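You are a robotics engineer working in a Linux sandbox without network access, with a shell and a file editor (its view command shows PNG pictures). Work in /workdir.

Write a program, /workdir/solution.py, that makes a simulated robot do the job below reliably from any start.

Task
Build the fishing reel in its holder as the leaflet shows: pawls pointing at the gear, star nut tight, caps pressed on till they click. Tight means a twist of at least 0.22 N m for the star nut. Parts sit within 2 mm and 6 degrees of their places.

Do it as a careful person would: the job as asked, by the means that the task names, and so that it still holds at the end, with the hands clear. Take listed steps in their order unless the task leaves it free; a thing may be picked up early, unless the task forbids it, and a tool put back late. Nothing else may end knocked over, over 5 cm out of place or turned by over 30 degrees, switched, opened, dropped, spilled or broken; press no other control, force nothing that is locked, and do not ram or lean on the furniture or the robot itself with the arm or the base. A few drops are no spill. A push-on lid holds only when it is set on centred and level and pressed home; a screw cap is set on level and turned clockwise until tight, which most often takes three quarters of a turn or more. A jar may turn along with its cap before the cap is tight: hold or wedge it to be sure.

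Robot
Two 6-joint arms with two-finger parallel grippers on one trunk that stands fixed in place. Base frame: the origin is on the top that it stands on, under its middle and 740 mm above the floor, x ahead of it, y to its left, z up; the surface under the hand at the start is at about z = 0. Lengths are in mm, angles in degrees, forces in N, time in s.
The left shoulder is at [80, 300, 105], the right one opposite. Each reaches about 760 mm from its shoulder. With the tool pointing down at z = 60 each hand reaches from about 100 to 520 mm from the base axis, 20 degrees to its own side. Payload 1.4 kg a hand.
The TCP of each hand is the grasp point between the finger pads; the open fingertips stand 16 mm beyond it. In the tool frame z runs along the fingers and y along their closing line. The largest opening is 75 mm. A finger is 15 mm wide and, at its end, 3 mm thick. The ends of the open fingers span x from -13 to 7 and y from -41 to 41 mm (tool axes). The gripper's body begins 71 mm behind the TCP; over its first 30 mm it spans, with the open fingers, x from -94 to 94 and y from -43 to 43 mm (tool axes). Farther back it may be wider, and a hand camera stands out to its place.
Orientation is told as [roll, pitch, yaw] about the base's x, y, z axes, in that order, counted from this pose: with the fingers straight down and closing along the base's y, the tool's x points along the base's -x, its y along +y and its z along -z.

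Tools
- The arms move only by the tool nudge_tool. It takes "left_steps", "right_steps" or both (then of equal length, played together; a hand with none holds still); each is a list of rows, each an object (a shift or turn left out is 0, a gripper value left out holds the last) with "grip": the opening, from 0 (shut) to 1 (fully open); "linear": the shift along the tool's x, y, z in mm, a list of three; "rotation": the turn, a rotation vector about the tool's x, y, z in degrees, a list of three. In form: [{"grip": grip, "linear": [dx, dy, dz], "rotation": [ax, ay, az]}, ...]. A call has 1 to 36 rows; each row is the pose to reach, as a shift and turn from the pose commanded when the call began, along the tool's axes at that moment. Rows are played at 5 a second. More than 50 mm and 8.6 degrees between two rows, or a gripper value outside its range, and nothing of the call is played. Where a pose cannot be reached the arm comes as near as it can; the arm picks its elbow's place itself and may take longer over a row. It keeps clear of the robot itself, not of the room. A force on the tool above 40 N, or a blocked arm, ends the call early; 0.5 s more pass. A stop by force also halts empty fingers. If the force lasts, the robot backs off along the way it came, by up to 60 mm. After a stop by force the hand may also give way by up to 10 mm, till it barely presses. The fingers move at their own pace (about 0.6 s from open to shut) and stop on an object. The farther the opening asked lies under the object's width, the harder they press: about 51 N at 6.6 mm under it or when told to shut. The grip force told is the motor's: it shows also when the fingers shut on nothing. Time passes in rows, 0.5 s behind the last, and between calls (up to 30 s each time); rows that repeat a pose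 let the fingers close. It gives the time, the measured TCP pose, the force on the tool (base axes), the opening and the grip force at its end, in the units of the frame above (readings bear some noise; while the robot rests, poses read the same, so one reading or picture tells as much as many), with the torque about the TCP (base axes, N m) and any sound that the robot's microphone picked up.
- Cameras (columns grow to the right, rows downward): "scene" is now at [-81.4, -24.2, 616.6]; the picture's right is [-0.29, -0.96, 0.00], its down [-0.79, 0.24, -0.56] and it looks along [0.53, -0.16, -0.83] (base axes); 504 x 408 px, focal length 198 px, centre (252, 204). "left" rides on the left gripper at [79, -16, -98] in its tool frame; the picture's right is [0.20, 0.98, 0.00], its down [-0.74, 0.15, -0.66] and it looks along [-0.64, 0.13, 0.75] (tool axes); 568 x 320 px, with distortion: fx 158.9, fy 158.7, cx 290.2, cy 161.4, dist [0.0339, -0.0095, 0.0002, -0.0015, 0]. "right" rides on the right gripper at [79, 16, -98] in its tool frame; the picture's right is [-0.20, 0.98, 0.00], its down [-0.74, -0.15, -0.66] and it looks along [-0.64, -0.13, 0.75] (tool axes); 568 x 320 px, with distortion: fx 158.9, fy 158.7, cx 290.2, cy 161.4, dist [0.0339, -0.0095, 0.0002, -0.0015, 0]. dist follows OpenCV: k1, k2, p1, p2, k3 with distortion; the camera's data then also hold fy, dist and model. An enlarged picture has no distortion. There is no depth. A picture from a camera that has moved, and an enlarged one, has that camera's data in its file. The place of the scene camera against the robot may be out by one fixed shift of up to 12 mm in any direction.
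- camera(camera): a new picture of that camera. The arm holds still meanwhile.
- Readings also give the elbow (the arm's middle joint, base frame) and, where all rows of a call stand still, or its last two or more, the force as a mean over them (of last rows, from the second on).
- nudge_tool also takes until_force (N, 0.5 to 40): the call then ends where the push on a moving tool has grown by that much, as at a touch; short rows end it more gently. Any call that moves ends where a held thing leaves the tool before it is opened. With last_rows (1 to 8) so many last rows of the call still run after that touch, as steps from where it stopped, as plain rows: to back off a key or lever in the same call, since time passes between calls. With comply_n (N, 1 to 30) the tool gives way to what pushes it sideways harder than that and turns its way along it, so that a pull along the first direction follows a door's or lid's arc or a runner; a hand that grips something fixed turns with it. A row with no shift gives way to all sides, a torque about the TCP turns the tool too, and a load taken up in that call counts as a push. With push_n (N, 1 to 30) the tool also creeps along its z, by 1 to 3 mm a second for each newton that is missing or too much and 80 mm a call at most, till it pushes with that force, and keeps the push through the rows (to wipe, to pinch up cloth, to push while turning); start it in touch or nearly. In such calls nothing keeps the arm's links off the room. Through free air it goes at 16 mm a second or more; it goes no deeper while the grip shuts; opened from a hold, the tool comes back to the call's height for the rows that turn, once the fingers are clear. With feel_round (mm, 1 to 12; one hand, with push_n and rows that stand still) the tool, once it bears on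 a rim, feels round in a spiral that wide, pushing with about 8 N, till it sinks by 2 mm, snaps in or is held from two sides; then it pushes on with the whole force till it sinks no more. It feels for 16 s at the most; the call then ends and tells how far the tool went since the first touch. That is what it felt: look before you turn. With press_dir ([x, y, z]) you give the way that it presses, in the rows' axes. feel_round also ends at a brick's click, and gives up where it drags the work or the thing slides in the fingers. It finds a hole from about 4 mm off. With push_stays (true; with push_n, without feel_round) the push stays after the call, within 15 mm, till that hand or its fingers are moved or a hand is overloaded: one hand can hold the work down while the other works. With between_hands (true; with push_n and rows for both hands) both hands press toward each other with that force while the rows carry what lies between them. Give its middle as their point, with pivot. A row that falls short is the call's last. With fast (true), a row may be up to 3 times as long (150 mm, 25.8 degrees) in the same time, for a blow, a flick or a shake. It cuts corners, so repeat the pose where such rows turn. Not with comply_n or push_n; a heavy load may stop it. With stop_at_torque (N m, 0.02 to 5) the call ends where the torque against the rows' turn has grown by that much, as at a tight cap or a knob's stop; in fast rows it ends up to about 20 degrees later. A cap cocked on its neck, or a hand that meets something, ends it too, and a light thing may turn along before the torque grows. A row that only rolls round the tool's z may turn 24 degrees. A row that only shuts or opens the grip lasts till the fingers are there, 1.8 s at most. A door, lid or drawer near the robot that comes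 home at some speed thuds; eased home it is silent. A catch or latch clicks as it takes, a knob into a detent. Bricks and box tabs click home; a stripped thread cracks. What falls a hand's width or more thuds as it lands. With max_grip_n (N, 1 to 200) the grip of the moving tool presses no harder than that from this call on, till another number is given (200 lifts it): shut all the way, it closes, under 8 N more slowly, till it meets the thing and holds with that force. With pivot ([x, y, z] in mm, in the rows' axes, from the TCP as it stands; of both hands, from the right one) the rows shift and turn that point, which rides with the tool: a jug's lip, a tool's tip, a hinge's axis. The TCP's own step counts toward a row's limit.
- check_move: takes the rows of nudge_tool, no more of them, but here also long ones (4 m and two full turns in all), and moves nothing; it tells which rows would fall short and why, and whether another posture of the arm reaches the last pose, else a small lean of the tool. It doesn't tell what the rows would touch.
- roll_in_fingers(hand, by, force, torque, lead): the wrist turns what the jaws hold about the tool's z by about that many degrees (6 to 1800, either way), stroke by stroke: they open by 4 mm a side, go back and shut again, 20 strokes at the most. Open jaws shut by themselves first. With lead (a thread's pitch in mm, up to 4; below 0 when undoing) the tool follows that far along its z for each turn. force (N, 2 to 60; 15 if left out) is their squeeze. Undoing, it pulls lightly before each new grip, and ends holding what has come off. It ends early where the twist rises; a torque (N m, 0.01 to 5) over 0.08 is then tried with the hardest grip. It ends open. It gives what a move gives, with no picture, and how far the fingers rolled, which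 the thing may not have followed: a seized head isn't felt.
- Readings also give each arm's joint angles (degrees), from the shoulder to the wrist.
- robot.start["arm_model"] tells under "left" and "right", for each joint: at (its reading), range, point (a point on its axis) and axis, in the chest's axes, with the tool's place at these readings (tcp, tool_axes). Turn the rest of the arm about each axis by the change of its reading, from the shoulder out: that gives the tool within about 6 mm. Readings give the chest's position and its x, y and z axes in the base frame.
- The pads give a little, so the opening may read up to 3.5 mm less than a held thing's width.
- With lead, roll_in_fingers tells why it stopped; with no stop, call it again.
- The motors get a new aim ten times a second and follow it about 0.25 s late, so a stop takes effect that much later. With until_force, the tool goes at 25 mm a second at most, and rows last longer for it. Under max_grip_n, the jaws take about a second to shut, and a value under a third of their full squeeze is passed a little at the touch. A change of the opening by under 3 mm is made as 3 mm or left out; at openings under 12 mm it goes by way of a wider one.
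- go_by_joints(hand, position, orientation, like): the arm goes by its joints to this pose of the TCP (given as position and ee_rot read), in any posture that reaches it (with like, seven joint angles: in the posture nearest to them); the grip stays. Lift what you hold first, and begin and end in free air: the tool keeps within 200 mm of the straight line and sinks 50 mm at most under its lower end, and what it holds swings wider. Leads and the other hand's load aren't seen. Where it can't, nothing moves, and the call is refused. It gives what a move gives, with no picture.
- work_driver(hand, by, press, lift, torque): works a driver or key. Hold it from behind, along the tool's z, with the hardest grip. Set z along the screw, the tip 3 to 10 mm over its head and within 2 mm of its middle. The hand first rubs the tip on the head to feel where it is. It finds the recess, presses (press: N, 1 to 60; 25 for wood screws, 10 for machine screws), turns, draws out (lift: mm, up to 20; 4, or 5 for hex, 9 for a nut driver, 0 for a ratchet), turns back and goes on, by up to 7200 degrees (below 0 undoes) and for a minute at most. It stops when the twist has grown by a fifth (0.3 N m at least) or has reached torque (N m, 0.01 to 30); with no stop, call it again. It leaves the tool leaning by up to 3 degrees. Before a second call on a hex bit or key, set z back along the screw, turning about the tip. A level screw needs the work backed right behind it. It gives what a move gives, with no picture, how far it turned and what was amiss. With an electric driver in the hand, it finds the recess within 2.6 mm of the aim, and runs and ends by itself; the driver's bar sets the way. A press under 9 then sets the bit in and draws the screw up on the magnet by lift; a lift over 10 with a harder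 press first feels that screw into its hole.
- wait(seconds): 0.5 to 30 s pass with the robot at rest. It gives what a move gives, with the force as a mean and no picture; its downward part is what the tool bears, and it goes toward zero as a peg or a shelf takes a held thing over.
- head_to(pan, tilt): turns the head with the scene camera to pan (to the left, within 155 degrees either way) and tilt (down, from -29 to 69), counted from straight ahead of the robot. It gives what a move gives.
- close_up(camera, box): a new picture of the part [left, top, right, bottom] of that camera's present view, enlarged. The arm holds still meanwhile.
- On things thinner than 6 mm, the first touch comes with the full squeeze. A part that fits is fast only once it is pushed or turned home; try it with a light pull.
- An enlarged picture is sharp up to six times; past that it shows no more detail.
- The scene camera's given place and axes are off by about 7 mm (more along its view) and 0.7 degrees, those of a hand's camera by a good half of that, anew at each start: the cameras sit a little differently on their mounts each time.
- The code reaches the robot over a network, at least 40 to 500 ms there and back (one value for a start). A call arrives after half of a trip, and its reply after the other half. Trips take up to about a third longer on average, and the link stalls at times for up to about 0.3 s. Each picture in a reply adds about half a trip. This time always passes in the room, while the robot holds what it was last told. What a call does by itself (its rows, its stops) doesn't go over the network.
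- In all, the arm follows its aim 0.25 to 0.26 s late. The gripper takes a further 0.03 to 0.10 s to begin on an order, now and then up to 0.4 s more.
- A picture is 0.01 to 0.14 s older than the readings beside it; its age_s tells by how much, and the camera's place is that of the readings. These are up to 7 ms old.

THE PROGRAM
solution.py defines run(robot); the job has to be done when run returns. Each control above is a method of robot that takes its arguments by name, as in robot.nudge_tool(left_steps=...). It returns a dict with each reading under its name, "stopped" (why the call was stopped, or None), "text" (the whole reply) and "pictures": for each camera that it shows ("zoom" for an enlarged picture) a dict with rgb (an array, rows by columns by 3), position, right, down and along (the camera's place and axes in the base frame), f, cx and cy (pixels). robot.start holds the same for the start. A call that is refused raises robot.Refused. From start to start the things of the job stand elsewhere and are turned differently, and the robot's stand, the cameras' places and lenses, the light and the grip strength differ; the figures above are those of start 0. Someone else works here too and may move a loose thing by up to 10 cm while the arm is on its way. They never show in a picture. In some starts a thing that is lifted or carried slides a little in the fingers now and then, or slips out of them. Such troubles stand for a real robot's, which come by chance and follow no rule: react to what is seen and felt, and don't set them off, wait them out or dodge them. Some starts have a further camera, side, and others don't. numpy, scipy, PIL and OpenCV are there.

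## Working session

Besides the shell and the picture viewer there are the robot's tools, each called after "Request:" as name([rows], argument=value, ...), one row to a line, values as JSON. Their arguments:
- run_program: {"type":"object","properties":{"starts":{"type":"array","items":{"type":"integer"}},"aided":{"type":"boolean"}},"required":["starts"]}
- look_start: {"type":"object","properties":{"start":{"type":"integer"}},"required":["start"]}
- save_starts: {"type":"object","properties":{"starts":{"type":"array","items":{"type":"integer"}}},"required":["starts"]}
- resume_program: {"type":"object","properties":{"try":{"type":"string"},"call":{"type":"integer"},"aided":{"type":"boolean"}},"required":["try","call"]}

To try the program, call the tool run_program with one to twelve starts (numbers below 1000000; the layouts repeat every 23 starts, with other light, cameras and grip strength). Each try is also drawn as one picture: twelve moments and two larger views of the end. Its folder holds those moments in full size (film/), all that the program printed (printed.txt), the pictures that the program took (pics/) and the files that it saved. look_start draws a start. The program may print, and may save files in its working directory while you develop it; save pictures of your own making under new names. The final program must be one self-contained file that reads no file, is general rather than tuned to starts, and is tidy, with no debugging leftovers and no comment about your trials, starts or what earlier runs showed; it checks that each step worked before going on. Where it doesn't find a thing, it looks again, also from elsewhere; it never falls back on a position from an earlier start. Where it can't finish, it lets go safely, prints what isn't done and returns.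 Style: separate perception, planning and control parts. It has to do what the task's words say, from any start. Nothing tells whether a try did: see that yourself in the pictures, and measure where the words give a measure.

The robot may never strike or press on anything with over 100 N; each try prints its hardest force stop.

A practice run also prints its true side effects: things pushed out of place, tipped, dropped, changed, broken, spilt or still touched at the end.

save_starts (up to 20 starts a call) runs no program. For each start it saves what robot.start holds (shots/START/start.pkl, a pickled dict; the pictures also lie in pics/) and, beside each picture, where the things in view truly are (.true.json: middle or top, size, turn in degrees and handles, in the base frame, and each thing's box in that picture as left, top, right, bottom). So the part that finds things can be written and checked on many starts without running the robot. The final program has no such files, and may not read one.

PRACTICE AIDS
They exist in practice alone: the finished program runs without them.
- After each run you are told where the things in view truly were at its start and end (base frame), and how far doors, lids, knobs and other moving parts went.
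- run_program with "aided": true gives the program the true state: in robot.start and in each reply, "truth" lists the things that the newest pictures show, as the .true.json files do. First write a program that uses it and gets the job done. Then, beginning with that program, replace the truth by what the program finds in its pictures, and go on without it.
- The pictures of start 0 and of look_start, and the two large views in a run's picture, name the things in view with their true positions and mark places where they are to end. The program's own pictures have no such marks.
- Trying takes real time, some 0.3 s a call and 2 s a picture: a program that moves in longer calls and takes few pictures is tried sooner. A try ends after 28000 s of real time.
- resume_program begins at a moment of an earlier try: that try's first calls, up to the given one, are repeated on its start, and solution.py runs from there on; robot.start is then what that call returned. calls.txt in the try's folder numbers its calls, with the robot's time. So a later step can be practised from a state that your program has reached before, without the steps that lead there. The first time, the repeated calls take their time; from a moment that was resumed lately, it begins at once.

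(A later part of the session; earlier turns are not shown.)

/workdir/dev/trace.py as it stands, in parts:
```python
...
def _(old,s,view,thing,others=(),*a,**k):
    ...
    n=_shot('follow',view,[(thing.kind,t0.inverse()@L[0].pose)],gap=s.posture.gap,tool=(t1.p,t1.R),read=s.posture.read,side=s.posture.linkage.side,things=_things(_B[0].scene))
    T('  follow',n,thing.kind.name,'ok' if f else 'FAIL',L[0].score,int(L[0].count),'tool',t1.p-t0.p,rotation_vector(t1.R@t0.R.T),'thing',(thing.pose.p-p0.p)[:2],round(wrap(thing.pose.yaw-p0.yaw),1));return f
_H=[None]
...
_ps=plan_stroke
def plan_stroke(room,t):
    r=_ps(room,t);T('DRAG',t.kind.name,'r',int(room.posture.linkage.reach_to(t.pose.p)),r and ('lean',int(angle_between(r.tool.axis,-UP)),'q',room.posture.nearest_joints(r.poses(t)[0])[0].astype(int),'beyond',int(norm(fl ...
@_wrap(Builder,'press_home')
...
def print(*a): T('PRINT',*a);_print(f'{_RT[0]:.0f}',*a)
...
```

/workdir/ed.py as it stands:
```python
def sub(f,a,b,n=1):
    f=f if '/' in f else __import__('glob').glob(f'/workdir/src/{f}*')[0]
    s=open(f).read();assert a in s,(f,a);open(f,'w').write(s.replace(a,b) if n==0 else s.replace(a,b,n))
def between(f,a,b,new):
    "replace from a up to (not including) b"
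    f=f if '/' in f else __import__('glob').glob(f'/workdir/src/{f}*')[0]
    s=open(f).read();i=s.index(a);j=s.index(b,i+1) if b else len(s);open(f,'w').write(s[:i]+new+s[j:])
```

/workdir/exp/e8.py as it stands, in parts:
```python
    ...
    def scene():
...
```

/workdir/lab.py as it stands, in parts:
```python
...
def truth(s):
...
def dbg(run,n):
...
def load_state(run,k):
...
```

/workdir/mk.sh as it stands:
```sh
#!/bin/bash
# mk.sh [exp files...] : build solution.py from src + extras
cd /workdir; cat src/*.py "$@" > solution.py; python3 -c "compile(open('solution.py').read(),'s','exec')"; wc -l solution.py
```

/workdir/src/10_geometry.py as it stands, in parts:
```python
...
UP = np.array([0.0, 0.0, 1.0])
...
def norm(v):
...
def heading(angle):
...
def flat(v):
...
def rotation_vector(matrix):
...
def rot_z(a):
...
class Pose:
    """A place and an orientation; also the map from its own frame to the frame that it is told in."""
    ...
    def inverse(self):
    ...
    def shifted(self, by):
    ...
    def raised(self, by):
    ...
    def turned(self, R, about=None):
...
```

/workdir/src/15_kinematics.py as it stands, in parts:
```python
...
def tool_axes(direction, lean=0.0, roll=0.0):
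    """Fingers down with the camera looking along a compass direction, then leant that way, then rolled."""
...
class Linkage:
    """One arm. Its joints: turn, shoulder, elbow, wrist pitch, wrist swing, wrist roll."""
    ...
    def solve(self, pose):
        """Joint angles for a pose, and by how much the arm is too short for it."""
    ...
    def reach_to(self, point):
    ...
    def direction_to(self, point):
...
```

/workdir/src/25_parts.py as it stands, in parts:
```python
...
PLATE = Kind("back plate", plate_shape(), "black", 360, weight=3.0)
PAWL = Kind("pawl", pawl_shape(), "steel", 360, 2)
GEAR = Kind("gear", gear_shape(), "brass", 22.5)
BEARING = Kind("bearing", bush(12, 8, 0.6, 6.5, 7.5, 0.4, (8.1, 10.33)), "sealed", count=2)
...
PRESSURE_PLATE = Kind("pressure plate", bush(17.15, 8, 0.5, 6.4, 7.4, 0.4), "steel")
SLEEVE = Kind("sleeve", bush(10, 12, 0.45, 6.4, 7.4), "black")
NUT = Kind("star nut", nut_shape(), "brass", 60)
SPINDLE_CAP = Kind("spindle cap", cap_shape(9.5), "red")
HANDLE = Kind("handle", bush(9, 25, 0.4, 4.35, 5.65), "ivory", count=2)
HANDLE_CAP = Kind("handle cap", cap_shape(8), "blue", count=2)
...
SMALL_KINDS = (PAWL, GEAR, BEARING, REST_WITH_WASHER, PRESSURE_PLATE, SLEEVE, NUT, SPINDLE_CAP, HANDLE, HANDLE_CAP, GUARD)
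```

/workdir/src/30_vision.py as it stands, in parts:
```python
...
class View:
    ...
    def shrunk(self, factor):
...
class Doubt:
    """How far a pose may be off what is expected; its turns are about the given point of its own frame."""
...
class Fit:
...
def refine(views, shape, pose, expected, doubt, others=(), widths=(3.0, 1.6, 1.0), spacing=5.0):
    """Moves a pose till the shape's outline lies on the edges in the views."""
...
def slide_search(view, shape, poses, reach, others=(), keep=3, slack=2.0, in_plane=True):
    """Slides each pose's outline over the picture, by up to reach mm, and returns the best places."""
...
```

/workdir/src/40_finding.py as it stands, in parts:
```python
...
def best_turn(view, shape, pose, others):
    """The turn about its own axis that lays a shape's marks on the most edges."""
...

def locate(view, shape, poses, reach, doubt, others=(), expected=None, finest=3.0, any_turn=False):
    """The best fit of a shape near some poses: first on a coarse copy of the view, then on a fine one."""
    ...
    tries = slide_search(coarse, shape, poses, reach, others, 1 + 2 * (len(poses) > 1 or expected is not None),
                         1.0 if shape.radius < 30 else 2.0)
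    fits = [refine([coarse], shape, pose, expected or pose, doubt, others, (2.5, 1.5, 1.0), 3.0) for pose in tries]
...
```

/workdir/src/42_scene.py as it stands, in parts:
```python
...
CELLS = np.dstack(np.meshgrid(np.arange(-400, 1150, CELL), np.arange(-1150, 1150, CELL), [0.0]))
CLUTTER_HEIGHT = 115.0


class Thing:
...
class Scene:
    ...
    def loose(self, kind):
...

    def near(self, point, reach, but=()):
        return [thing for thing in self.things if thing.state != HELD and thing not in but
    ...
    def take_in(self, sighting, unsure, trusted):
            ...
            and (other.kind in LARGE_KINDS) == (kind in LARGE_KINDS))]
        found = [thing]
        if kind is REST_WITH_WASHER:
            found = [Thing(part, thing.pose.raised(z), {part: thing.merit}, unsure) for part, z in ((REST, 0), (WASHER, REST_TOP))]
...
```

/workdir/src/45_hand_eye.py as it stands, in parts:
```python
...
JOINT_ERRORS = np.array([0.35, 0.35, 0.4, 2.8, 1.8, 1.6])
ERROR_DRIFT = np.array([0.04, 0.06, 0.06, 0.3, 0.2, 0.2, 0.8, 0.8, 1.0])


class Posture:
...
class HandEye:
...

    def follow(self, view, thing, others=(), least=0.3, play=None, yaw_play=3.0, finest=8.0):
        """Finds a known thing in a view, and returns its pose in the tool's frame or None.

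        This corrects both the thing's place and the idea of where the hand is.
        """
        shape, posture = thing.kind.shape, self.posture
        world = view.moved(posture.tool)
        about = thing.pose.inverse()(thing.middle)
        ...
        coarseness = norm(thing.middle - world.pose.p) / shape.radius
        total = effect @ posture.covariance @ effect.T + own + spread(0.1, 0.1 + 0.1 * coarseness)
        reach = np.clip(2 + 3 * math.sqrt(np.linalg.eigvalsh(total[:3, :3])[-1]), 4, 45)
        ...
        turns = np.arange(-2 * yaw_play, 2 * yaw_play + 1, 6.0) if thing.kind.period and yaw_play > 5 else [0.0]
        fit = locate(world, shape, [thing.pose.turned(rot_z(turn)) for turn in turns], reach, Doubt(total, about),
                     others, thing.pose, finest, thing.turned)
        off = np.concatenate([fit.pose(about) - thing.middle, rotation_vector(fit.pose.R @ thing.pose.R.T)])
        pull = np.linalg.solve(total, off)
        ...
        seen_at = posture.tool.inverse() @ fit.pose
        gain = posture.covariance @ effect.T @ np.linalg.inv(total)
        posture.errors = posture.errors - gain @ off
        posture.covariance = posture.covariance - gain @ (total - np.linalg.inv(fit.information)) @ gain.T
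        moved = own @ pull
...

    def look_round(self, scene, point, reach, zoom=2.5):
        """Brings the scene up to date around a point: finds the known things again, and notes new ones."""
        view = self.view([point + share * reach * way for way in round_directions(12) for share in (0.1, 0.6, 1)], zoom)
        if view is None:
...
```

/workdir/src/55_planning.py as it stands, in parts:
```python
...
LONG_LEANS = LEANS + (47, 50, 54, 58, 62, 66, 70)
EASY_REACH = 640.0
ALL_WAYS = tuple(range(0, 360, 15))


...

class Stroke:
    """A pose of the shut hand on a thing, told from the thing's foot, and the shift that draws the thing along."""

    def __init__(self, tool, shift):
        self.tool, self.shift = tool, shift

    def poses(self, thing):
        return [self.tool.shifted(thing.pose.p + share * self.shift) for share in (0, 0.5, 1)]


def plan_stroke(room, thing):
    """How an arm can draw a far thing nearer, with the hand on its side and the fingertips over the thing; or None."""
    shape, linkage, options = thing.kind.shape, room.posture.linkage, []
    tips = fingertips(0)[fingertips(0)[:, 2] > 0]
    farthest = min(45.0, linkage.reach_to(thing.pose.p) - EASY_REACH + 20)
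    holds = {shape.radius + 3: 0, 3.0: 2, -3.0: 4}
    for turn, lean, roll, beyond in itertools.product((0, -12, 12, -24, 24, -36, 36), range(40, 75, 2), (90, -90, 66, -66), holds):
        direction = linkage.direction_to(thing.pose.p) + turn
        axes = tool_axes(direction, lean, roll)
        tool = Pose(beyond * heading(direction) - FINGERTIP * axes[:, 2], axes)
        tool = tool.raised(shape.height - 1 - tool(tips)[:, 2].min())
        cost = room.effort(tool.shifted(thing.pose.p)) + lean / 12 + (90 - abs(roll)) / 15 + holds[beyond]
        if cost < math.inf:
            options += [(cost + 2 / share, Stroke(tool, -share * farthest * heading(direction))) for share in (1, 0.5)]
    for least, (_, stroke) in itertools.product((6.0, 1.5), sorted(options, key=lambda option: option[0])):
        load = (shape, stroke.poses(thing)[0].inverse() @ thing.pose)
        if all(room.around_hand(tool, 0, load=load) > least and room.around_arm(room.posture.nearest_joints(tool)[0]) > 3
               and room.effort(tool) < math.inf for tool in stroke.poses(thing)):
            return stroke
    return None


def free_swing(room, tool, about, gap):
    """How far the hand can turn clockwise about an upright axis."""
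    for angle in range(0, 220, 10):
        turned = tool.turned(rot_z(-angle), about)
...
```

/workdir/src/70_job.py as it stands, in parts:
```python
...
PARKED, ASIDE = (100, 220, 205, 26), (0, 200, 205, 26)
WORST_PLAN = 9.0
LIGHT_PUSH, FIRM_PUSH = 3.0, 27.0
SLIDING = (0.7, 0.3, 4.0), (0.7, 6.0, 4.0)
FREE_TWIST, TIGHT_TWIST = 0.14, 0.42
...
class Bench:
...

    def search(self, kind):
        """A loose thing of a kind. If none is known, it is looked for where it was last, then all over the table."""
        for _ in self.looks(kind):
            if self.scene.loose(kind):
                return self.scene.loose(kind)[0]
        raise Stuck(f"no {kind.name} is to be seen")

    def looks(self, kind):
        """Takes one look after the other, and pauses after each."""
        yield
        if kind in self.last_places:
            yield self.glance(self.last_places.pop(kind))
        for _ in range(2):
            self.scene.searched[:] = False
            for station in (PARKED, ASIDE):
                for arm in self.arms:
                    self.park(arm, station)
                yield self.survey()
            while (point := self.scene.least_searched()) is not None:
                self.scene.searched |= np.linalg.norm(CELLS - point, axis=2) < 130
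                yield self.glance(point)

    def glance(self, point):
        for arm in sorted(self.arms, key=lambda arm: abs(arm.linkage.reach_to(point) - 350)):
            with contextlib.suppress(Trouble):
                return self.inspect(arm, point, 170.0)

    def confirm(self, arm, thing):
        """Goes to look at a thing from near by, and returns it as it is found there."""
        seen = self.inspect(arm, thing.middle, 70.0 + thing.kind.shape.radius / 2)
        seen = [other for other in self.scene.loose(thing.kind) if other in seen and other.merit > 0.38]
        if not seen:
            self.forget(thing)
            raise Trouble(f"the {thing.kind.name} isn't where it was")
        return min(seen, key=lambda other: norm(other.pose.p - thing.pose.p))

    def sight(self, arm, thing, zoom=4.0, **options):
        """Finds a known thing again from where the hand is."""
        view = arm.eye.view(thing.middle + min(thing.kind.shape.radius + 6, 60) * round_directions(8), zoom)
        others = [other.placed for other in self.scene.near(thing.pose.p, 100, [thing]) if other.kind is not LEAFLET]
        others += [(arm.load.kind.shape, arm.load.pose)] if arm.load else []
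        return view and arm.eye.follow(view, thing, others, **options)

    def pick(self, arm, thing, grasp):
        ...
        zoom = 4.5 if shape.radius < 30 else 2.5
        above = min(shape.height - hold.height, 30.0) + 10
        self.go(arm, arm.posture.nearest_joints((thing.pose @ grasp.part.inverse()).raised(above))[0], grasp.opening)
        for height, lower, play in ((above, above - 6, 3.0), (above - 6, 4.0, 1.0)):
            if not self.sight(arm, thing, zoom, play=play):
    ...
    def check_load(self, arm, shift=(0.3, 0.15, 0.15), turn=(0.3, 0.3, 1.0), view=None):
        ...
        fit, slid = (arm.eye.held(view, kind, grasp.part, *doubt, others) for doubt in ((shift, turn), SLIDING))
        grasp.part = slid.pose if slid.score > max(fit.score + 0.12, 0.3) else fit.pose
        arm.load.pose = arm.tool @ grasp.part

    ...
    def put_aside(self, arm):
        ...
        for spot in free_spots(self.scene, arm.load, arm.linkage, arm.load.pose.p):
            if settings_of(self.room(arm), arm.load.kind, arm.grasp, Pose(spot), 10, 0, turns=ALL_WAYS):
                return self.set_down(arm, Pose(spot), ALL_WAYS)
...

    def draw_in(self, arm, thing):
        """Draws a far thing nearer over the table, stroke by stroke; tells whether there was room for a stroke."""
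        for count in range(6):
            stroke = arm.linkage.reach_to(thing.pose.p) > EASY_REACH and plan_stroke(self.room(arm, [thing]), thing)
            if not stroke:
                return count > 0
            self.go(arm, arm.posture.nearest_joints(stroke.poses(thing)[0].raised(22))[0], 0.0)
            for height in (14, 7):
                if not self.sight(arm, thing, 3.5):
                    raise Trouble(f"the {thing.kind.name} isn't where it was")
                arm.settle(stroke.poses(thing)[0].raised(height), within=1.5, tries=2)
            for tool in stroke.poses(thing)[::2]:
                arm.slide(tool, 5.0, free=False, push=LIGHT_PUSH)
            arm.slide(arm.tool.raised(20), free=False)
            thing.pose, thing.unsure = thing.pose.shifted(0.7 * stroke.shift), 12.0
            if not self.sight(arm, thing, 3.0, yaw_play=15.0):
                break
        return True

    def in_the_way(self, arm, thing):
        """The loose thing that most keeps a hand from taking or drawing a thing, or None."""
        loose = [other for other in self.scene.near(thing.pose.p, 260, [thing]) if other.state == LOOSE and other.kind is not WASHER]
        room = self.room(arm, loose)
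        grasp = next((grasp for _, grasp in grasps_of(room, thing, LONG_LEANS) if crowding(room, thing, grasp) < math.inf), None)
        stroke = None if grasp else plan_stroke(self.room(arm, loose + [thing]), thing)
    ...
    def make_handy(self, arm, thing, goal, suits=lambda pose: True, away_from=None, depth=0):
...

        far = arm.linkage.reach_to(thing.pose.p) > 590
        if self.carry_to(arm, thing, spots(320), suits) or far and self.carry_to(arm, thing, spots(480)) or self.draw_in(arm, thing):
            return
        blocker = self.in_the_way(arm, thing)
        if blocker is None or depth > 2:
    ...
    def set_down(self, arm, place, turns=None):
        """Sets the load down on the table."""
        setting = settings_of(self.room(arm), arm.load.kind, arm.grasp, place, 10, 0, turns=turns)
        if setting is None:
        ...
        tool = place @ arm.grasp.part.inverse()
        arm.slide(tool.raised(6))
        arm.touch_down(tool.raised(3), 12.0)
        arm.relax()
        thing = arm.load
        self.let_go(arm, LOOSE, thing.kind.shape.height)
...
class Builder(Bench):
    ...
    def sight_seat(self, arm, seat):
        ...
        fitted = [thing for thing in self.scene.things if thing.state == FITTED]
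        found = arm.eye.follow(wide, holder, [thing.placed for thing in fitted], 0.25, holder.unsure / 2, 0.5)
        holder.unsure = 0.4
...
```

```bash
cd /workdir && cat > e1.py <<'E'
from ed import *
# wary follow
sub('40','''def locate(view, shape, poses, reach, doubt, others=(), expected=None, finest=3.0, any_turn=False):''',
'''def locate(view, shape, poses, reach, doubt, others=(), expected=None, finest=3.0, any_turn=False, in_plane=True):''')
sub('40','''                         1.0 if shape.radius < 30 else 2.0)''','''                         1.0 if shape.radius < 30 else 2.0, in_plane)''')
sub('45','''yaw_play=3.0, finest=8.0):
        """Finds a known thing in a view, and returns its pose in the tool's frame or None.

        This corrects both the thing's place and the idea of where the hand is.
        """
        shape, posture = thing.kind.shape, self.posture
''','''yaw_play=3.0, finest=8.0, astray=False):
        """Finds a known thing in a view, and returns its pose in the tool's frame or None.

        This corrects both the thing's place and the idea of where the hand is, which may have gone astray.
        """
        shape, posture = thing.kind.shape, self.posture
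        covariance = posture.covariance + 3 * astray * posture.first_covariance
''')
sub('45','total = effect @ posture.covariance @ effect.T + own','total = effect @ covariance @ effect.T + own')
sub('45','''        fit = locate(world, shape, [thing.pose.turned(rot_z(turn)) for turn in turns], reach, Doubt(total, about),
                     others, thing.pose, finest, thing.turned)
''','''        depths = np.arange(-15, 16, 5.0) if astray else [0.0]
        poses = [thing.pose.turned(rot_z(turn)).shifted(depth * ray[:3]) for turn in turns for depth in depths]
        fit = locate(world, shape, poses, reach, Doubt(total, about), others, thing.pose, finest, thing.turned, not astray)
''')
sub('45','''        gain = posture.covariance @ effect.T @ np.linalg.inv(total)
        posture.errors = posture.errors - gain @ off
        posture.covariance = posture.covariance - gain''','''        gain = covariance @ effect.T @ np.linalg.inv(total)
        posture.errors = posture.errors - gain @ off
        posture.covariance = covariance - gain''')
sub('45','''    def look_round(self, scene, point, reach, zoom=2.5):
        """Brings the scene up to date around a point: finds the known things again, and notes new ones."""
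''','''    def insist(self, view, thing, others, least=0.3, **options):
        """Follows a thing; before a poor fit is taken, a good one is looked for farther off."""
        for bar, astray in ((GOOD_FIT, False), (GOOD_FIT, True), (least, False)):
            if seen_at := self.follow(view, thing, others, bar, astray=astray, **options):
                return seen_at
        return None

    def look_round(self, scene, point, reach):
        """Brings the scene up to date around a point: finds the known things again, and notes new ones."""
        zoom = float(np.clip(norm(self.posture.tool(self.mount.p) - point) / reach, 2.5, 4.5))
''')
sub('45','''ERROR_DRIFT = np.array([0.04, 0.06, 0.06, 0.3, 0.2, 0.2, 0.8, 0.8, 1.0])
''','''ERROR_DRIFT = np.array([0.04, 0.06, 0.06, 0.3, 0.2, 0.2, 0.8, 0.8, 1.0])
GOOD_FIT = 0.4
''')
sub('70','return view and arm.eye.follow(view, thing, others, **options)','return view and arm.eye.insist(view, thing, others, **options)')
sub('70','found = arm.eye.follow(wide, holder, [thing.placed for thing in fitted], 0.25, holder.unsure / 2, 0.5)',
 'found = arm.eye.insist(wide, holder, [thing.placed for thing in fitted], 0.25, play=holder.unsure / 2, yaw_play=0.5)')
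sub('70','''        above = min(shape.height - hold.height, 30.0) + 10
''','''        above = shape.height - hold.height + 10
        near = min(above, 40.0) - 6
''')
sub('70','((above, above - 6, 3.0), (above - 6, 4.0, 1.0))','((above, near, 3.0), (near, 4.0, 1.0))')
sub('70','''        grasp.part = slid.pose if slid.score > max(fit.score + 0.12, 0.3) else fit.pose
''','''        if slid.score > max(fit.score + 0.12, 0.3):
            grasp.part = slid.pose
        elif fit.score > 0.2:
            grasp.part = fit.pose
''')
# setting down
sub('70','''arm.grasp, Pose(spot), 10, 0, turns=ALL_WAYS):''','''arm.grasp, Pose(spot), 10, TABLE_DROP, turns=ALL_WAYS):''')
sub('70','''arm.grasp, place, 10, 0, turns=turns)''','''arm.grasp, place, 10, TABLE_DROP, turns=turns)''')
sub('70','''        arm.slide(tool.raised(6))
        arm.touch_down(tool.raised(3), 12.0)
        arm.relax()
''','''        arm.slide(tool.raised(6))
        arm.touch_down(tool.raised(3), 12.0 - setting.short)
        arm.relax()
''')
sub('70','WORST_PLAN = 9.0\n','WORST_PLAN = 9.0\nTABLE_DROP = 8.0\n')
# search
between('70','    def search(self, kind):','    def sight(self','''    def search(self, kind):
        """Looks for a loose thing of a kind till one is known for sure; after all looks the likeliest has to do."""
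        for _ in self.looks(kind):
            if any(thing.merit >= SURE for thing in self.scene.loose(kind)):
                return
        if not self.scene.loose(kind):
            raise Stuck(f"no {kind.name} is to be seen")
        self.scene.loose(kind)[0].merits[kind] = SURE

    def looks(self, kind):
        """Looks where a kind was last, at what might be it, and all over the table; pauses after each look."""
        visited = []

        def second_looks():
            for thing in self.scene.might_be(kind):
                if all(norm(thing.pose.p - place) > 30 for place in visited):
                    visited.append(thing.pose.p)
                    thing.merits[thing.kind] = min(thing.merit, SURE - 0.05)
                    yield self.glance(thing.middle, 70.0)

        yield
        if kind in self.last_places:
            yield self.glance(self.last_places.pop(kind))
        yield from second_looks()
        for _ in range(2):
            self.scene.searched[:] = False
            for station in (PARKED, ASIDE):
                for arm in self.arms:
                    self.park(arm, station)
                yield self.survey()
            yield from second_looks()
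            while (point := self.scene.least_searched()) is not None:
                self.scene.searched |= np.linalg.norm(CELLS - point, axis=2) < 130
                yield self.glance(point)
                yield from second_looks()

    def glance(self, point, reach=170.0):
        for arm in sorted(self.arms, key=lambda arm: abs(arm.linkage.reach_to(point) - 350)):
            with contextlib.suppress(Trouble):
                return self.inspect(arm, point, reach)

    def confirm(self, arm, thing):
        """Goes to look at a thing from near by, and returns it as it is found there."""
        seen = self.inspect(arm, thing.middle, 70.0 + thing.kind.shape.radius / 2)
        seen = [other for other in self.scene.loose(thing.kind) if other in seen and other.merit >= SURE]
        if not seen:
            self.forget(thing)
            raise Trouble(f"the {thing.kind.name} isn't where it was")
        return min(seen, key=lambda other: norm(other.pose.p - thing.pose.p))

''')
sub('42','CLUTTER_HEIGHT = 115.0\n','CLUTTER_HEIGHT = 115.0\nSURE = 0.4\n')
sub('42','''    def near(self, point''','''    def might_be(self, kind):
        """The small loose things that may have been taken for something else than a kind, the likeliest first."""
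        found = [thing for thing in self.things if thing.state == LOOSE and thing.kind in SMALL_KINDS
                 and thing.merits.get(kind, 0.0) > (0.5 * thing.merit if thing.merit > 0.5 else 0.0)]
        return sorted(found, key=lambda thing: thing.merit - thing.merits[kind])

    def near(self, point''')
sub('42','''        found = [thing]
''','''        if trusted:
            thing.merits[kind] = max([thing.merit] + [other.merit for other in rivals if other.kind is kind])
        found = [thing]
''')
# strokes
between('55','class Stroke:','def free_swing','''class Stroke:
    """A pose of the shut hand on a thing, told from the thing's foot, and the shift that draws the thing along."""

    def __init__(self, style, tool, shift):
        self.style, self.tool, self.shift = style, tool, shift

    def poses(self, thing):
        return [self.tool.shifted(thing.pose.p + share * self.shift) for share in (0, 0.5, 1)]


def plan_stroke(room, thing, failed=()):
    """How an arm can draw a far thing nearer, or None. The hand lies on its side, with the fingertips behind
    the thing or in its bore. Styles of stroke that have failed are put last."""
    shape, linkage, options = thing.kind.shape, room.posture.linkage, []
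    tips = fingertips(0)[fingertips(0)[:, 2] > 0]
    farthest = min(45.0, linkage.reach_to(thing.pose.p) - EASY_REACH + 20)
    styles = {(shape.radius + 3, 90): 0, (shape.radius + 3, 66): 1.5, (3, 66): 2, (0, 66): 3, (3, 90): 5, (-3, 90): 7}
    for turn, lean, sign, style in itertools.product((0, -12, 12, -24, 24, -36, 36), range(40, 75, 2), (1, -1), styles):
        direction = linkage.direction_to(thing.pose.p) + turn
        axes = tool_axes(direction, lean, sign * style[1])
        corners = tips @ axes.T
        lowest = corners[corners[:, 2] < corners[:, 2].min() + 0.3].mean(0)
        tool = Pose(style[0] * heading(direction) + (shape.height - 1) * UP - lowest, axes)
        cost = room.effort(tool.shifted(thing.pose.p)) + lean / 12 + styles[style] + 4 * failed.count(style)
        if cost < math.inf:
            options += [(cost + 2 / share, Stroke(style, tool, -share * farthest * heading(direction))) for share in (1, 0.5)]
    for least, (_, stroke) in itertools.product((6.0, 1.5), sorted(options, key=lambda option: option[0])):
        load = (shape, stroke.poses(thing)[0].inverse() @ thing.pose)
        if all(room.around_hand(tool, 0, load=load) > least and room.around_arm(room.posture.nearest_joints(tool)[0]) > 3
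               and room.effort(tool) < math.inf for tool in stroke.poses(thing)):
            return stroke
    return None


''')
between('70','    def draw_in(self','    def in_the_way','''    def draw_in(self, arm, thing):
        """Draws a far thing nearer over the table, stroke by stroke; tells whether there was room for a stroke."""
        failed = []
        for count in range(8):
            reach = arm.linkage.reach_to(thing.pose.p)
            stroke = thing.kind in DRAWN and reach > EASY_REACH and plan_stroke(self.room(arm, [thing]), thing, failed)
            if not stroke:
                return count > 0
            self.go(arm, arm.posture.nearest_joints(stroke.poses(thing)[0].raised(22))[0], 0.0)
            for height in (14, 7):
                if not self.sight(arm, thing, 3.5):
                    raise Trouble(f"the {thing.kind.name} isn't where it was")
                arm.settle(stroke.poses(thing)[0].raised(height), within=1.5, tries=2)
            for tool in stroke.poses(thing)[::2]:
                arm.slide(tool, 5.0, free=False, push=LIGHT_PUSH)
            arm.slide(arm.tool.raised(20), free=False)
            thing.pose, thing.unsure = thing.pose.shifted(0.6 * stroke.shift), 12.0
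            if not self.sight(arm, thing, 3.0, yaw_play=15.0):
                break
            if arm.linkage.reach_to(thing.pose.p) > reach - 6:
                failed.append(stroke.style)
        return True

''')
sub('70','''        far = arm.linkage.reach_to(thing.pose.p) > 590
        if self.carry_to(arm, thing, spots(320), suits) or far and self.carry_to(arm, thing, spots(480)) or self.draw_in(arm, thing):
            return
''','''        far = arm.linkage.reach_to(thing.pose.p) > 590
        if self.draw_in(arm, thing) or self.carry_to(arm, thing, spots(320), suits) or far and self.carry_to(arm, thing, spots(480)):
            return
''')
sub('55','EASY_REACH = 640.0\n','EASY_REACH = 640.0\nDRAWN = (PAWL, GEAR, BEARING, PRESSURE_PLATE, SLEEVE, NUT, SPINDLE_CAP, HANDLE, HANDLE_CAP)\n')
sub('./dev/trace.py','''def plan_stroke(room,t):
    r=_ps(room,t);''','''def plan_stroke(room,t,*a):
    r=_ps(room,t,*a);''')
sub('./dev/trace.py',"""'beyond',int(norm(flat(r.tool((0,0,16)))))""","""'style',r.style""")
sub('./dev/trace.py',"""'ok' if f else 'FAIL',""","""'ok' if f else 'FAIL',*(['ASTRAY'] if k.get('astray') else []),""")
E
python3 e1.py && ./mk.sh dev/trace.py && python3 - <<'E'
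from lab import *
import time
for run,ns in (('026_start7',(18,21,24)),('026_start4',(11,12))):
  for n in ns:
    b=load_state(run,0);a=b.arms[0]
    e,v=dbg(run,n);tool=Pose(*e['tool']);a.posture.read=e['read'];a.posture.gap=e['gap']
    pl=[t for t in e['things'] if t[0]=='back plate'][0];t=b.scene.one(PLATE);t.pose=Pose(pl[1],pl[2]);t.unsure=2
    a.posture.errors[6:]+=tool.p-a.tool.p
    t0=a.tool;t1=time.time()
    for ast in (False,True):
        r=a.eye.follow(v,t,[],0.4,play=3.0,astray=ast)
        print(run,n,ast,bool(r),a.tool.p-t0.p,rotation_vector(a.tool.R@t0.R.T),t.pose.p-pl[1],round(time.time()-t1,1))
        if r: break
E
grep -n "follow" runs/026_start4/trace.txt | sed -n 3,12p | cut -c1-200
```

```text
2868 solution.py
026_start7 18 False False [0. 0. 0.] [0. 0. 0.] [0. 0. 0.] 0.1
026_start7 18 True False [0. 0. 0.] [0. 0. 0.] [0. 0. 0.] 0.2
026_start7 21 False False [0. 0. 0.] [0. 0. 0.] [0. 0. 0.] 0.1
026_start7 21 True False [0. 0. 0.] [0. 0. 0.] [0. 0. 0.] 0.2
026_start7 24 False False [0. 0. 0.] [0. 0. 0.] [0. 0. 0.] 0.1
026_start7 24 True False [0. 0. 0.] [0. 0. 0.] [0. 0. 0.] 0.2
026_start4 11 False True [ 1.82  1.12 -1.62] [-0.39 -0.12  0.35] [-1.7  -1.32  0.  ] 0.1
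026_start4 12 False False [0. 0. 0.] [0. 0. 0.] [0. 0. 0.] 0.1
026_start4 12 True True [ 3.12  2.24 -1.6 ] [-0.85  0.27 -0.76] [-0.89 -0.7   0.  ] 0.2
26:  25.3   follow #5 spindle cap ok 0.92 39 tool [-0.9 -0.5  0.6] [-1.3  1.1  0.7] thing [2.1 2.6] 0.10
27:  25.3   follow #6 sleeve ok 0.69 153 tool [-0.1 -0.   0.2] [0.1 0.6 0.4] thing [1.5 0.8] 0.00
40:  56.8   follow #9 back plate ok 0.63 874 tool [-1.7 -0.7  1.5] [-0.3 -0.1  0. ] thing [2.9 0.9] -1.00
44:  59.5   follow #11 back plate ok 0.32 895 tool [-1.3  0.3 -3.7] [0.1 0.1 0.1] thing [ 0.2 -0.4] -0.50
47:  61.8   follow #12 back plate ok 0.31 921 tool [ 0.7 -0.4 -0.1] [0.  0.  0.1] thing [-0.2  0.1] -1.80
```

```bash
cd /workdir && python3 - <<'E'
from lab import *
import lab
lo=lab.locate
def L(world,shape,poses,reach,*a):
    f=lo(world,shape,poses,reach,*a);print('   reach',round(reach,1),'score',round(f.score,2),f.pose.p-a[2].p,rotation_vector(f.pose.R@a[2].R.T));return f
lab.locate=L
for run,ns in (('026_start7',(16,18,21,24)),('026_start4',(11,12))):
  for n in ns:
    b=load_state(run,0);a=b.arms[0]
    e,v=dbg(run,n);tool=Pose(*e['tool']);a.posture.read=e['read'];a.posture.gap=e['gap']
    pl=[t for t in e['things'] if t[0]=='back plate'][0];t=b.scene.one(PLATE);t.pose=Pose(pl[1],pl[2]);t.unsure=2
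    print(n,a.posture.errors,a.tool.p-tool.p,rotation_vector(a.tool.R@tool.R.T),np.sqrt(np.diag(a.posture.covariance)))
    for ast in (False,True):
        r=a.eye.follow(v,t,[],0.4,play=3.0,astray=ast)
        if r: break
E
sed -n 1,24p runs/026_start7/trace.txt | cut -c1-230
```

```text
16 [ 0.09  0.01  0.02  1.56 -0.22 -1.83  6.78  1.65 -0.31] [1.58 0.06 2.95] [ 0.1  -0.79 -0.08] [0.35 0.37 0.41 0.74 0.39 0.76 3.01 2.95 3.25]
   reach 16.3 score 0.49 [4.04 0.17 4.85] [ 0.14 -1.03 -0.09]
18 [ 0.09  0.01  0.02  1.56 -0.22 -1.83  6.78  1.65 -0.31] [1.23 0.08 3.46] [ 0.12 -0.8  -0.06] [0.35 0.37 0.41 0.74 0.39 0.76 3.01 2.95 3.25]
   reach 15.8 score 0.49 [ 9.22  9.85 15.38] [ 0.19 -1.98  1.11]
   reach 45.0 score 0.19 [14.8   8.63 27.66] [-1.15 -2.78  5.75]
21 [ 0.09  0.01  0.02  1.56 -0.22 -1.83  6.78  1.65 -0.31] [1.06 0.1  4.59] [ 0.14 -1.   -0.06] [0.35 0.37 0.41 0.74 0.39 0.76 3.01 2.95 3.25]
   reach 16.0 score 0.2 [8.38 8.02 7.01] [ 0.56 -0.96 -2.93]
   reach 45.0 score 0.26 [ 5.09  5.36 20.99] [-2.38 -3.44  2.2 ]
24 [ 0.09  0.01  0.02  1.56 -0.22 -1.83  6.78  1.65 -0.31] [ 1.06 -0.01  4.46] [ 0.16 -1.05 -0.09] [0.35 0.37 0.41 0.74 0.39 0.76 3.01 2.95 3.25]
   reach 15.9 score 0.5 [10.97  8.66 14.74] [ 0.15 -1.8   0.18]
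   reach 45.0 score 0.18 [17.24  7.78 27.07] [-1.06 -3.37  8.11]
11 [ 0.04 -0.04 -0.05 -1.88  0.28 -0.8  -7.67 -0.36  1.62] [3.03 0.56 2.  ] [0.29 0.02 0.01] [0.35 0.37 0.41 0.94 0.72 0.94 4.34 3.57 3.43]
   reach 16.4 score 0.35 [1.94 0.18 2.77] [-0.39 -0.14 -0.65]
   reach 45.0 score 0.36 [1.12 0.06 3.1 ] [-0.41  0.14 -0.12]
12 [ 0.04 -0.04 -0.05 -1.88  0.28 -0.8  -7.67 -0.36  1.62] [2.38 0.98 2.16] [ 0.28  0.01 -0.05] [0.35 0.37 0.41 0.94 0.72 0.94 4.34 3.57 3.43]
   reach 16.3 score 0.35 [1.07 1.02 3.05] [-0.33 -0.09  0.48]
   reach 45.0 score 0.63 [-1.18 -0.43  3.76] [ 0.86 -0.27  1.59]
   0.0 TRUTH0 {'name': 'reel back plate', 'centre': [789.0, 315.0, 49.0], 'size': [120.0, 162.0, 98.0], 'yaw': -47.0, 'tilt': 0, 'foot_top_z': [0.0, 98.0]}
   0.0 TRUTH0 {'name': 'check pawl', 'centre': [598.0, 294.0, 5.0], 'size': [22.0, 15.0, 9.0], 'yaw': 11.0, 'tilt': 0, 'foot_top_z': [0.0, 9.0]}
   0.0 TRUTH0 {'name': 'ratchet gear', 'centre': [711.0, 413.0, 5.0], 'size': [37.0, 37.0, 9.0], 'yaw': -67.0, 'tilt': 0, 'foot_top_z': [0.0, 9.0]}
   0.0 TRUTH0 {'name': 'ball bearing', 'centre': [469.0, 189.0, 4.0], 'size': [24.0, 24.0, 8.0], 'yaw': 110.0, 'tilt': 0, 'foot_top_z': [0.0, 8.0]}
   0.0 TRUTH0 {'name': 'line spool', 'centre': [172.0, 192.0, 29.0], 'size': [108.0, 108.0, 57.0], 'yaw': -115.0, 'tilt': 0, 'foot_top_z': [0.0, 57.0]}
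   0.0 TRUTH0 {'name': 'cork washer', 'centre': [193.0, -16.0, 17.0], 'size': [34.0, 34.0, 3.0], 'yaw': -148.0, 'tilt': 0, 'foot_top_z': [15.0, 18.0]}
   0.0 TRUTH0 {'name': 'pressure plate', 'centre': [165.0, -93.0, 4.0], 'size': [34.0, 34.0, 8.0], 'yaw': -107.0, 'tilt': 0, 'foot_top_z': [0.0, 8.0]}
   0.0 TRUTH0 {'name': 'spacer sleeve', 'centre': [88.0, -29.0, 6.0], 'size': [20.0, 20.0, 12.0], 'yaw': -91.0, 'tilt': 0, 'foot_top_z': [0.0, 12.0]}
   0.0 TRUTH0 {'name': 'reel handle', 'centre': [325.0, 298.0, 13.0], 'size': [18.0, 18.0, 25.0], 'yaw': 5.0, 'tilt': 0, 'foot_top_z': [0.0, 25.0]}
   0.0 TRUTH0 {'name': 'line guard', 'centre': [420.0, 260.0, 21.0], 'size': [50.0, 14.0, 41.0], 'yaw': 2.0, 'tilt': 0, 'foot_top_z': [0.0, 41.0]}
   0.0 TRUTH0 {'name': 'star nut', 'centre': [220.0, -220.0, 6.0], 'size': [44.0, 38.0, 11.0], 'yaw': -32.0, 'tilt': 0, 'foot_top_z': [0.0, 11.0]}
   0.0 TRUTH0 {'name': 'spindle cap', 'centre': [89.0, -180.0, 7.0], 'size': [19.0, 19.0, 13.0], 'yaw': -81.0, 'tilt': 0, 'foot_top_z': [0.0, 13.0]}
   0.0 TRUTH0 {'name': 'handle cap', 'centre': [613.0, 227.0, 7.0], 'size': [16.0, 16.0, 13.0], 'yaw': -149.0, 'tilt': 0, 'foot_top_z': [0.0, 13.0]}
   0.0 calib True [ 80.7 -11.3 -92.1]
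   0.0 calib True [  79.3   17.4 -100. ]
   0.0 survey #1 13.65 18
   0.0 survey #2 10.08 18
   0.0 scene ['leaflet 0.90 [603 -63]', 'holder 0.70 [359 166]', 'star nut 0.57 [ 220 -219]', 'pressure  0.80 [166 -92]', 'handle 0.73 [316 -10]', 'handle ca 0.79 [618 228]', 'handle ca 0.80 [518 145]', 'bearing 0.72 [534 220]', '
   0.0   follow #3 holder ok 0.65 426 tool [ 0.7 -0.   0.7] [-0.2  1.6  1.3] thing [-3.1 -0.2] -0.50
   0.0   follow #4 handle cap ok 0.81 27 tool [0.1 0.3 0.1] [ 0.  -0.1  0.7] thing [-2. -2.] -0.00
   0.0   follow #5 handle ok 0.58 157 tool [-0.   0.  -0.2] [-0. -0. -0.] thing [ 0.2 -0.2] -0.00
   0.0   follow #6 bearing FAIL 0.35 61 tool [0. 0. 0.] [0. 0. 0.] thing [0. 0.] 0.00
   0.0   follow #7 bearing ok 0.61 217 tool [-0.2  0.   0. ] [ 0.  -0.  -0.1] thing [ 1.5 -0.1] -0.00
   0.0   follow #8 pawl ok 0.59 28 tool [-0.1 -0.1  0. ] [ 0.   0.1 -0. ] thing [1.8 0.7] 0.30
```

```bash
cd /workdir && cat > e2.py <<'E'
from ed import *
between('40','def locate(','def place_upright','''def locate(view, shape, poses, reach, doubt, others=(), expected=None, finest=3.0, any_turn=False, in_plane=True):
    """The best fit of a shape near some poses: first on a coarse copy of the view, then on finer ones."""
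    corners = np.concatenate([pose(shape.corners) for pose in poses[::1 + len(poses) // 6]])
    scale, finest = min(1.6, 50 / shape.radius) * (2 if reach < 8 else 1), min(finest, 45 * finest / shape.radius)
    coarse, fine = (view.around(corners, reach + 4, k) for k in (scale, finest))
    keep = 12 if not in_plane else 3 if len(poses) > 1 or expected is not None else 1
    tries = slide_search(coarse, shape, poses, reach, others, keep, 1.0 if shape.radius < 30 else 2.0, in_plane)
    fits = [refine([coarse], shape, pose, expected or pose, doubt, others, (2.5, 1.5, 1.0), 3.0) for pose in tries]
    if not fits:
        return Fit(poses[0], 0.0, 0.0)
    best = max(fits, key=lambda fit: fit.score * math.sqrt(fit.count)).pose
    turn = Pose(R=rot_z(best_turn(coarse, shape, best, others) if any_turn and shape.marks else 0))
    best, expected = best @ turn, (expected or best) @ turn
    if fine.f > 3 * coarse.f:
        best = refine([fine.shrunk(math.sqrt(coarse.f / fine.f))], shape, best, expected, doubt, others, (2.5, 1.5), 3.0).pose
    return refine([fine], shape, best, expected, doubt, others, (2.0, 1.4, 1.0), 3.0)


''')
E
python3 e2.py; python3 - <<'E'
from lab import *
import lab
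lo=lab.locate;F=[]
def L(world,shape,poses,reach,*a):
    f=lo(world,shape,poses,reach,*a);F.append(f);print('   reach',round(reach,1),'score',round(f.score,2),f.pose.p-a[2].p,rotation_vector(f.pose.R@a[2].R.T));return f
lab.locate=L
for run,ns in (('026_start7',(16,18,21,24)),('026_start4',(9,11,12))):
  T=[t for t in truth(int(run[9:])) if 'back' in t['name']][0];TP=Pose(flat(T['centre']),rot_z(T['yaw']))
  for n in ns:
    b=load_state(run,0);a=b.arms[0]
    e,v=dbg(run,n);tool=Pose(*e['tool']);a.posture.read=e['read'];a.posture.gap=e['gap']
    pl=[t for t in e['things'] if t[0]=='back plate'][0];t=b.scene.one(PLATE);t.pose=Pose(pl[1],pl[2]);t.unsure=2
    t0=a.tool
    for ast in (False,True):
        r=a.eye.follow(v,t,[],0.4,play=3.0,astray=ast)
        if r: break
    tt=TP@(t0.inverse()@F[-1].pose).inverse();rd=a.linkage.tool(e['read'])
    print(n,bool(r),e['read'],'true-read',tt.p-rd.p,rotation_vector(tt.R@rd.R.T),'joints',a.linkage.solve(tt)[0]-e['read'])
E
```

```text
   reach 16.3 score 0.49 [4.03 0.17 4.85] [ 0.14 -1.03 -0.09]
16 True [ 0.66 39.34 53.23 35.98  0.6   1.6 ] true-read [ 0.13  1.5  -7.35] [-1.72  2.58  1.74] joints [ 0.3   3.09 -5.22  4.76  0.03 -2.22]
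   reach 15.8 score 0.5 [ 9.13  9.75 15.42] [ 0.09 -1.96  0.37]
   reach 45.0 score 0.22 [19.51  9.53 27.11] [-1.05 -2.85  6.83]
18 False [ 1.55 69.91 22.61 25.18 -3.53  3.74] true-read [-15.35  -3.59 -31.19] [-0.61  4.61 -5.44] joints [ 0.93 -3.01  9.63 -1.67 -5.73  2.83]
   reach 16.0 score 0.18 [8.42 8.33 6.35] [ 0.95 -1.19 -1.24]
   reach 45.0 score 0.27 [ 5.21  5.66 20.01] [-1.95 -2.53  2.56]
21 False [ 1.69 71.02 19.12 26.53 -3.38  3.86] true-read [  0.79  -4.6  -25.17] [ 0.21  4.21 -1.2 ] joints [-0.26  4.16 -5.36  5.45 -0.67  0.74]
   reach 15.9 score 0.5 [10.97  8.66 14.74] [ 0.15 -1.8   0.18]
   reach 45.0 score 0.21 [17.97  8.22 27.34] [-0.76 -2.47  6.98]
24 False [ 1.68 72.27 17.81 27.   -3.28  3.72] true-read [-12.97  -2.23 -31.85] [-0.91  4.22 -5.74] joints [ 1.2  -3.62 11.34 -3.15 -6.4   2.77]
   reach 18.9 score 0.63 [ 1.54  1.66 -1.9 ] [ 0.41  0.13 -0.06]
9 True [ 0.08 42.02 49.03 41.15 -1.05  1.13] true-read [-2.93  4.11  8.9 ] [-0.81 -2.08  1.24] joints [ 0.47 -3.2   4.65 -3.54  0.04 -1.12]
   reach 16.4 score 0.63 [-0.69 -1.01  3.72] [ 0.86 -0.26 -0.06]
11 True [-0.37 65.62 33.93 13.22  1.61  0.71] true-read [-2.04  8.5   5.53] [-1.49 -1.73  1.61] joints [ 0.72 -3.19  6.31 -4.79  0.26 -1.71]
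   reach 16.3 score 0.63 [-1.15 -0.43  3.75] [ 0.86 -0.29  1.54]
12 True [ 0.02 66.79 33.09 12.21  0.71  0.69] true-read [-1.52  7.84  5.51] [-1.48 -1.71  1.82] joints [ 0.6  -2.97  5.92 -4.62  0.6  -1.83]
```

```bash
cd /workdir && ls runs/026_start7/pics | sed -n 1,200p | tr '\n' ' ' | cut -c1-1500; echo; sed -n 60,100p runs/026_start7/calls.txt | cut -c1-220
```

```text
000_left.json 000_left.png 000_right.json 000_right.png 000_scene.json 000_scene.png 001_zoom.json 001_zoom.png 002_zoom.json 002_zoom.png 004_scene.json 004_scene.png 005_zoom.json 005_zoom.png 006_zoom.json 006_zoom.png 007_zoom.json 007_zoom.png 008_zoom.json 008_zoom.png 009_zoom.json 009_zoom.png 010_zoom.json 010_zoom.png 011_zoom.json 011_zoom.png 012_zoom.json 012_zoom.png 013_zoom.json 013_zoom.png 014_zoom.json 014_zoom.png 015_zoom.json 015_zoom.png 016_zoom.json 016_zoom.png 017_zoom.json 017_zoom.png 018_zoom.json 018_zoom.png 019_zoom.json 019_zoom.png 020_zoom.json 020_zoom.png 023_scene.json 023_scene.png 024_zoom.json 024_zoom.png 025_zoom.json 025_zoom.png 026_zoom.json 026_zoom.png 027_zoom.json 027_zoom.png 028_zoom.json 028_zoom.png 029_zoom.json 029_zoom.png 030_zoom.json 030_zoom.png 031_zoom.json 031_zoom.png 032_zoom.json 032_zoom.png 033_zoom.json 033_zoom.png 034_zoom.json 034_zoom.png 035_zoom.json 035_zoom.png 036_zoom.json 036_zoom.png 037_zoom.json 037_zoom.png 038_zoom.json 038_zoom.png 039_zoom.json 039_zoom.png 040_zoom.json 040_zoom.png 042_zoom.json 042_zoom.png 043_zoom.json 043_zoom.png 044_zoom.json 044_zoom.png 045_zoom.json 045_zoom.png 046_zoom.json 046_zoom.png 051_zoom.json 051_zoom.png 052_zoom.json 052_zoom.png 053_zoom.json 053_zoom.png 054_zoom.json 054_zoom.png 060_scene.json 060_scene.png 061_zoom.json 061_zoom.png 062_zoom.json 062_zoom.png 063_zoom.json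 063_zoom.png 064_zoom.json 064_zoom.png 065_zoom.json 065_zoom.png 066_z

60 51.5 s close_up
61 51.6 s close_up
62 51.7 s close_up
63 51.8 s close_up
64 51.9 s close_up
65 52.0 s close_up
66 52.1 s close_up
67 52.2 s close_up
68 52.3 s close_up
69 52.4 s close_up
70 52.5 s close_up
71 52.5 s close_up
72 52.6 s close_up
73 68.2 s head_to
74 68.2 s camera
75 68.3 s close_up
76 68.4 s close_up
77 68.5 s close_up
78 68.6 s close_up
79 68.7 s close_up
80 68.8 s close_up
81 68.9 s close_up
82 69.0 s close_up
83 69.1 s close_up
84 69.2 s close_up
85 69.3 s close_up
86 69.3 s close_up
87 69.4 s close_up
88 69.5 s close_up
89 69.6 s close_up
90 69.7 s close_up
91 88.9 s nudge_tool
92 89.0 s close_up
93 91.9 s nudge_tool
94 92.0 s close_up
95 94.1 s nudge_tool
96 94.2 s close_up
97 97.0 s nudge_tool
98 97.0 s close_up
99 99.3 s nudge_tool
100 99.4 s close_up
```

```bash
cd /workdir && cat runs/026_start7/pics/094_zoom.json; python3 - <<'E'
from lab import *
for k,n in ((92,16),(94,18),(96,19),(98,21),(102,24)):
    j=json.load(open(f'runs/026_start7/pics/{k:03d}_zoom.json'));e,v=dbg('026_start7',n)
    rd=Linkage('left').tool(e['read']);print(k,rd.inverse()(np.array(j['position'])),rd.p)
E
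ls runs/026_start7 runs/026_start7/film
```

```text
{"position": [-90.0, 40.6, 615.2], "right": [0.5015, -0.8652, 0.0], "down": [-0.7258, -0.4207, -0.5442], "along": [0.4708, 0.2729, -0.8389], "f": 1008.5, "cx": -452.0, "cy": -169.6, "age_s": 0.054}92 [ 114.27 -254.88 -862.94] [655.3 309.8 173.9]
94 [ -79.39 -304.95 -990.49] [767.6 311.8  94.3]
runs/026_start7:
calls.txt
dbg
film
film.png
pics
printed.txt
solution.py
state0.pkl
trace.txt

runs/026_start7/film:
00_0s.png
01_19s.png
02_31s.png
03_49s.png
04_68s.png
05_89s.png
06_107s.png
07_123s.png
08_140s.png
09_159s.png
10_178s.png
11_191s.pngTraceback (most recent call last):
  File "<stdin>", line 3, in <module>
FileNotFoundError: [Errno 2] No such file or directory: 'runs/026_start7/pics/096_zoom.json'
```

```bash
cd /workdir && ls runs/026_start7/pics | grep json | tail -22 | tr '\n' ' '; python3 - <<'E'
from lab import *
import glob
fs=sorted(glob.glob('runs/026_start7/pics/*zoom.json'))[-14:]
for f in fs:
    j=json.load(open(f));print(f[-14:],j['position'],j['age_s'])
for n in (16,18,19,21,24):
    e,v=dbg('026_start7',n);print(n,Linkage('left').tool(e['read'])((79,-16,-98)))
E
```

```text
108_zoom.json 110_zoom.json 112_zoom.json 115_zoom.json 117_zoom.json 119_zoom.json 122_zoom.json 124_zoom.json 126_zoom.json 129_zoom.json 131_zoom.json 134_zoom.json 137_zoom.json 144_zoom.json 146_zoom.json 149_zoom.json 156_zoom.json 159_zoom.json 161_zoom.json 164_zoom.json 171_zoom.json 173_zoom.json /126_zoom.json [535.1, 293.1, 168.9] 0.04
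/129_zoom.json [648.0, 304.2, 75.5] 0.041
/131_zoom.json [558.4, 520.7, 88.3] 0.047
/134_zoom.json [677.7, 509.2, 118.7] 0.019
/137_zoom.json [673.0, 512.3, 106.5] 0.026
/144_zoom.json [631.7, 488.9, 114.5] 0.034
/146_zoom.json [649.2, 493.6, 131.1] 0.03
/149_zoom.json [649.8, 493.4, 121.6] 0.05
/156_zoom.json [608.4, 474.1, 123.3] 0.025
/159_zoom.json [554.4, 377.4, 81.9] 0.03
/161_zoom.json [584.2, 376.6, 50.9] 0.027
/164_zoom.json [585.0, 377.7, 48.2] 0.031
/171_zoom.json [581.7, 378.6, 46.6] 0.021
/173_zoom.json [268.6, 313.6, 57.3] 0.037
16 [529.46 293.53 172.78]
18 [643.45 303.68  69.35]
19 [536.82 295.07 173.11]
21 [646.05 305.59  75.99]
24 [646.58 305.26  70.3 ]
```

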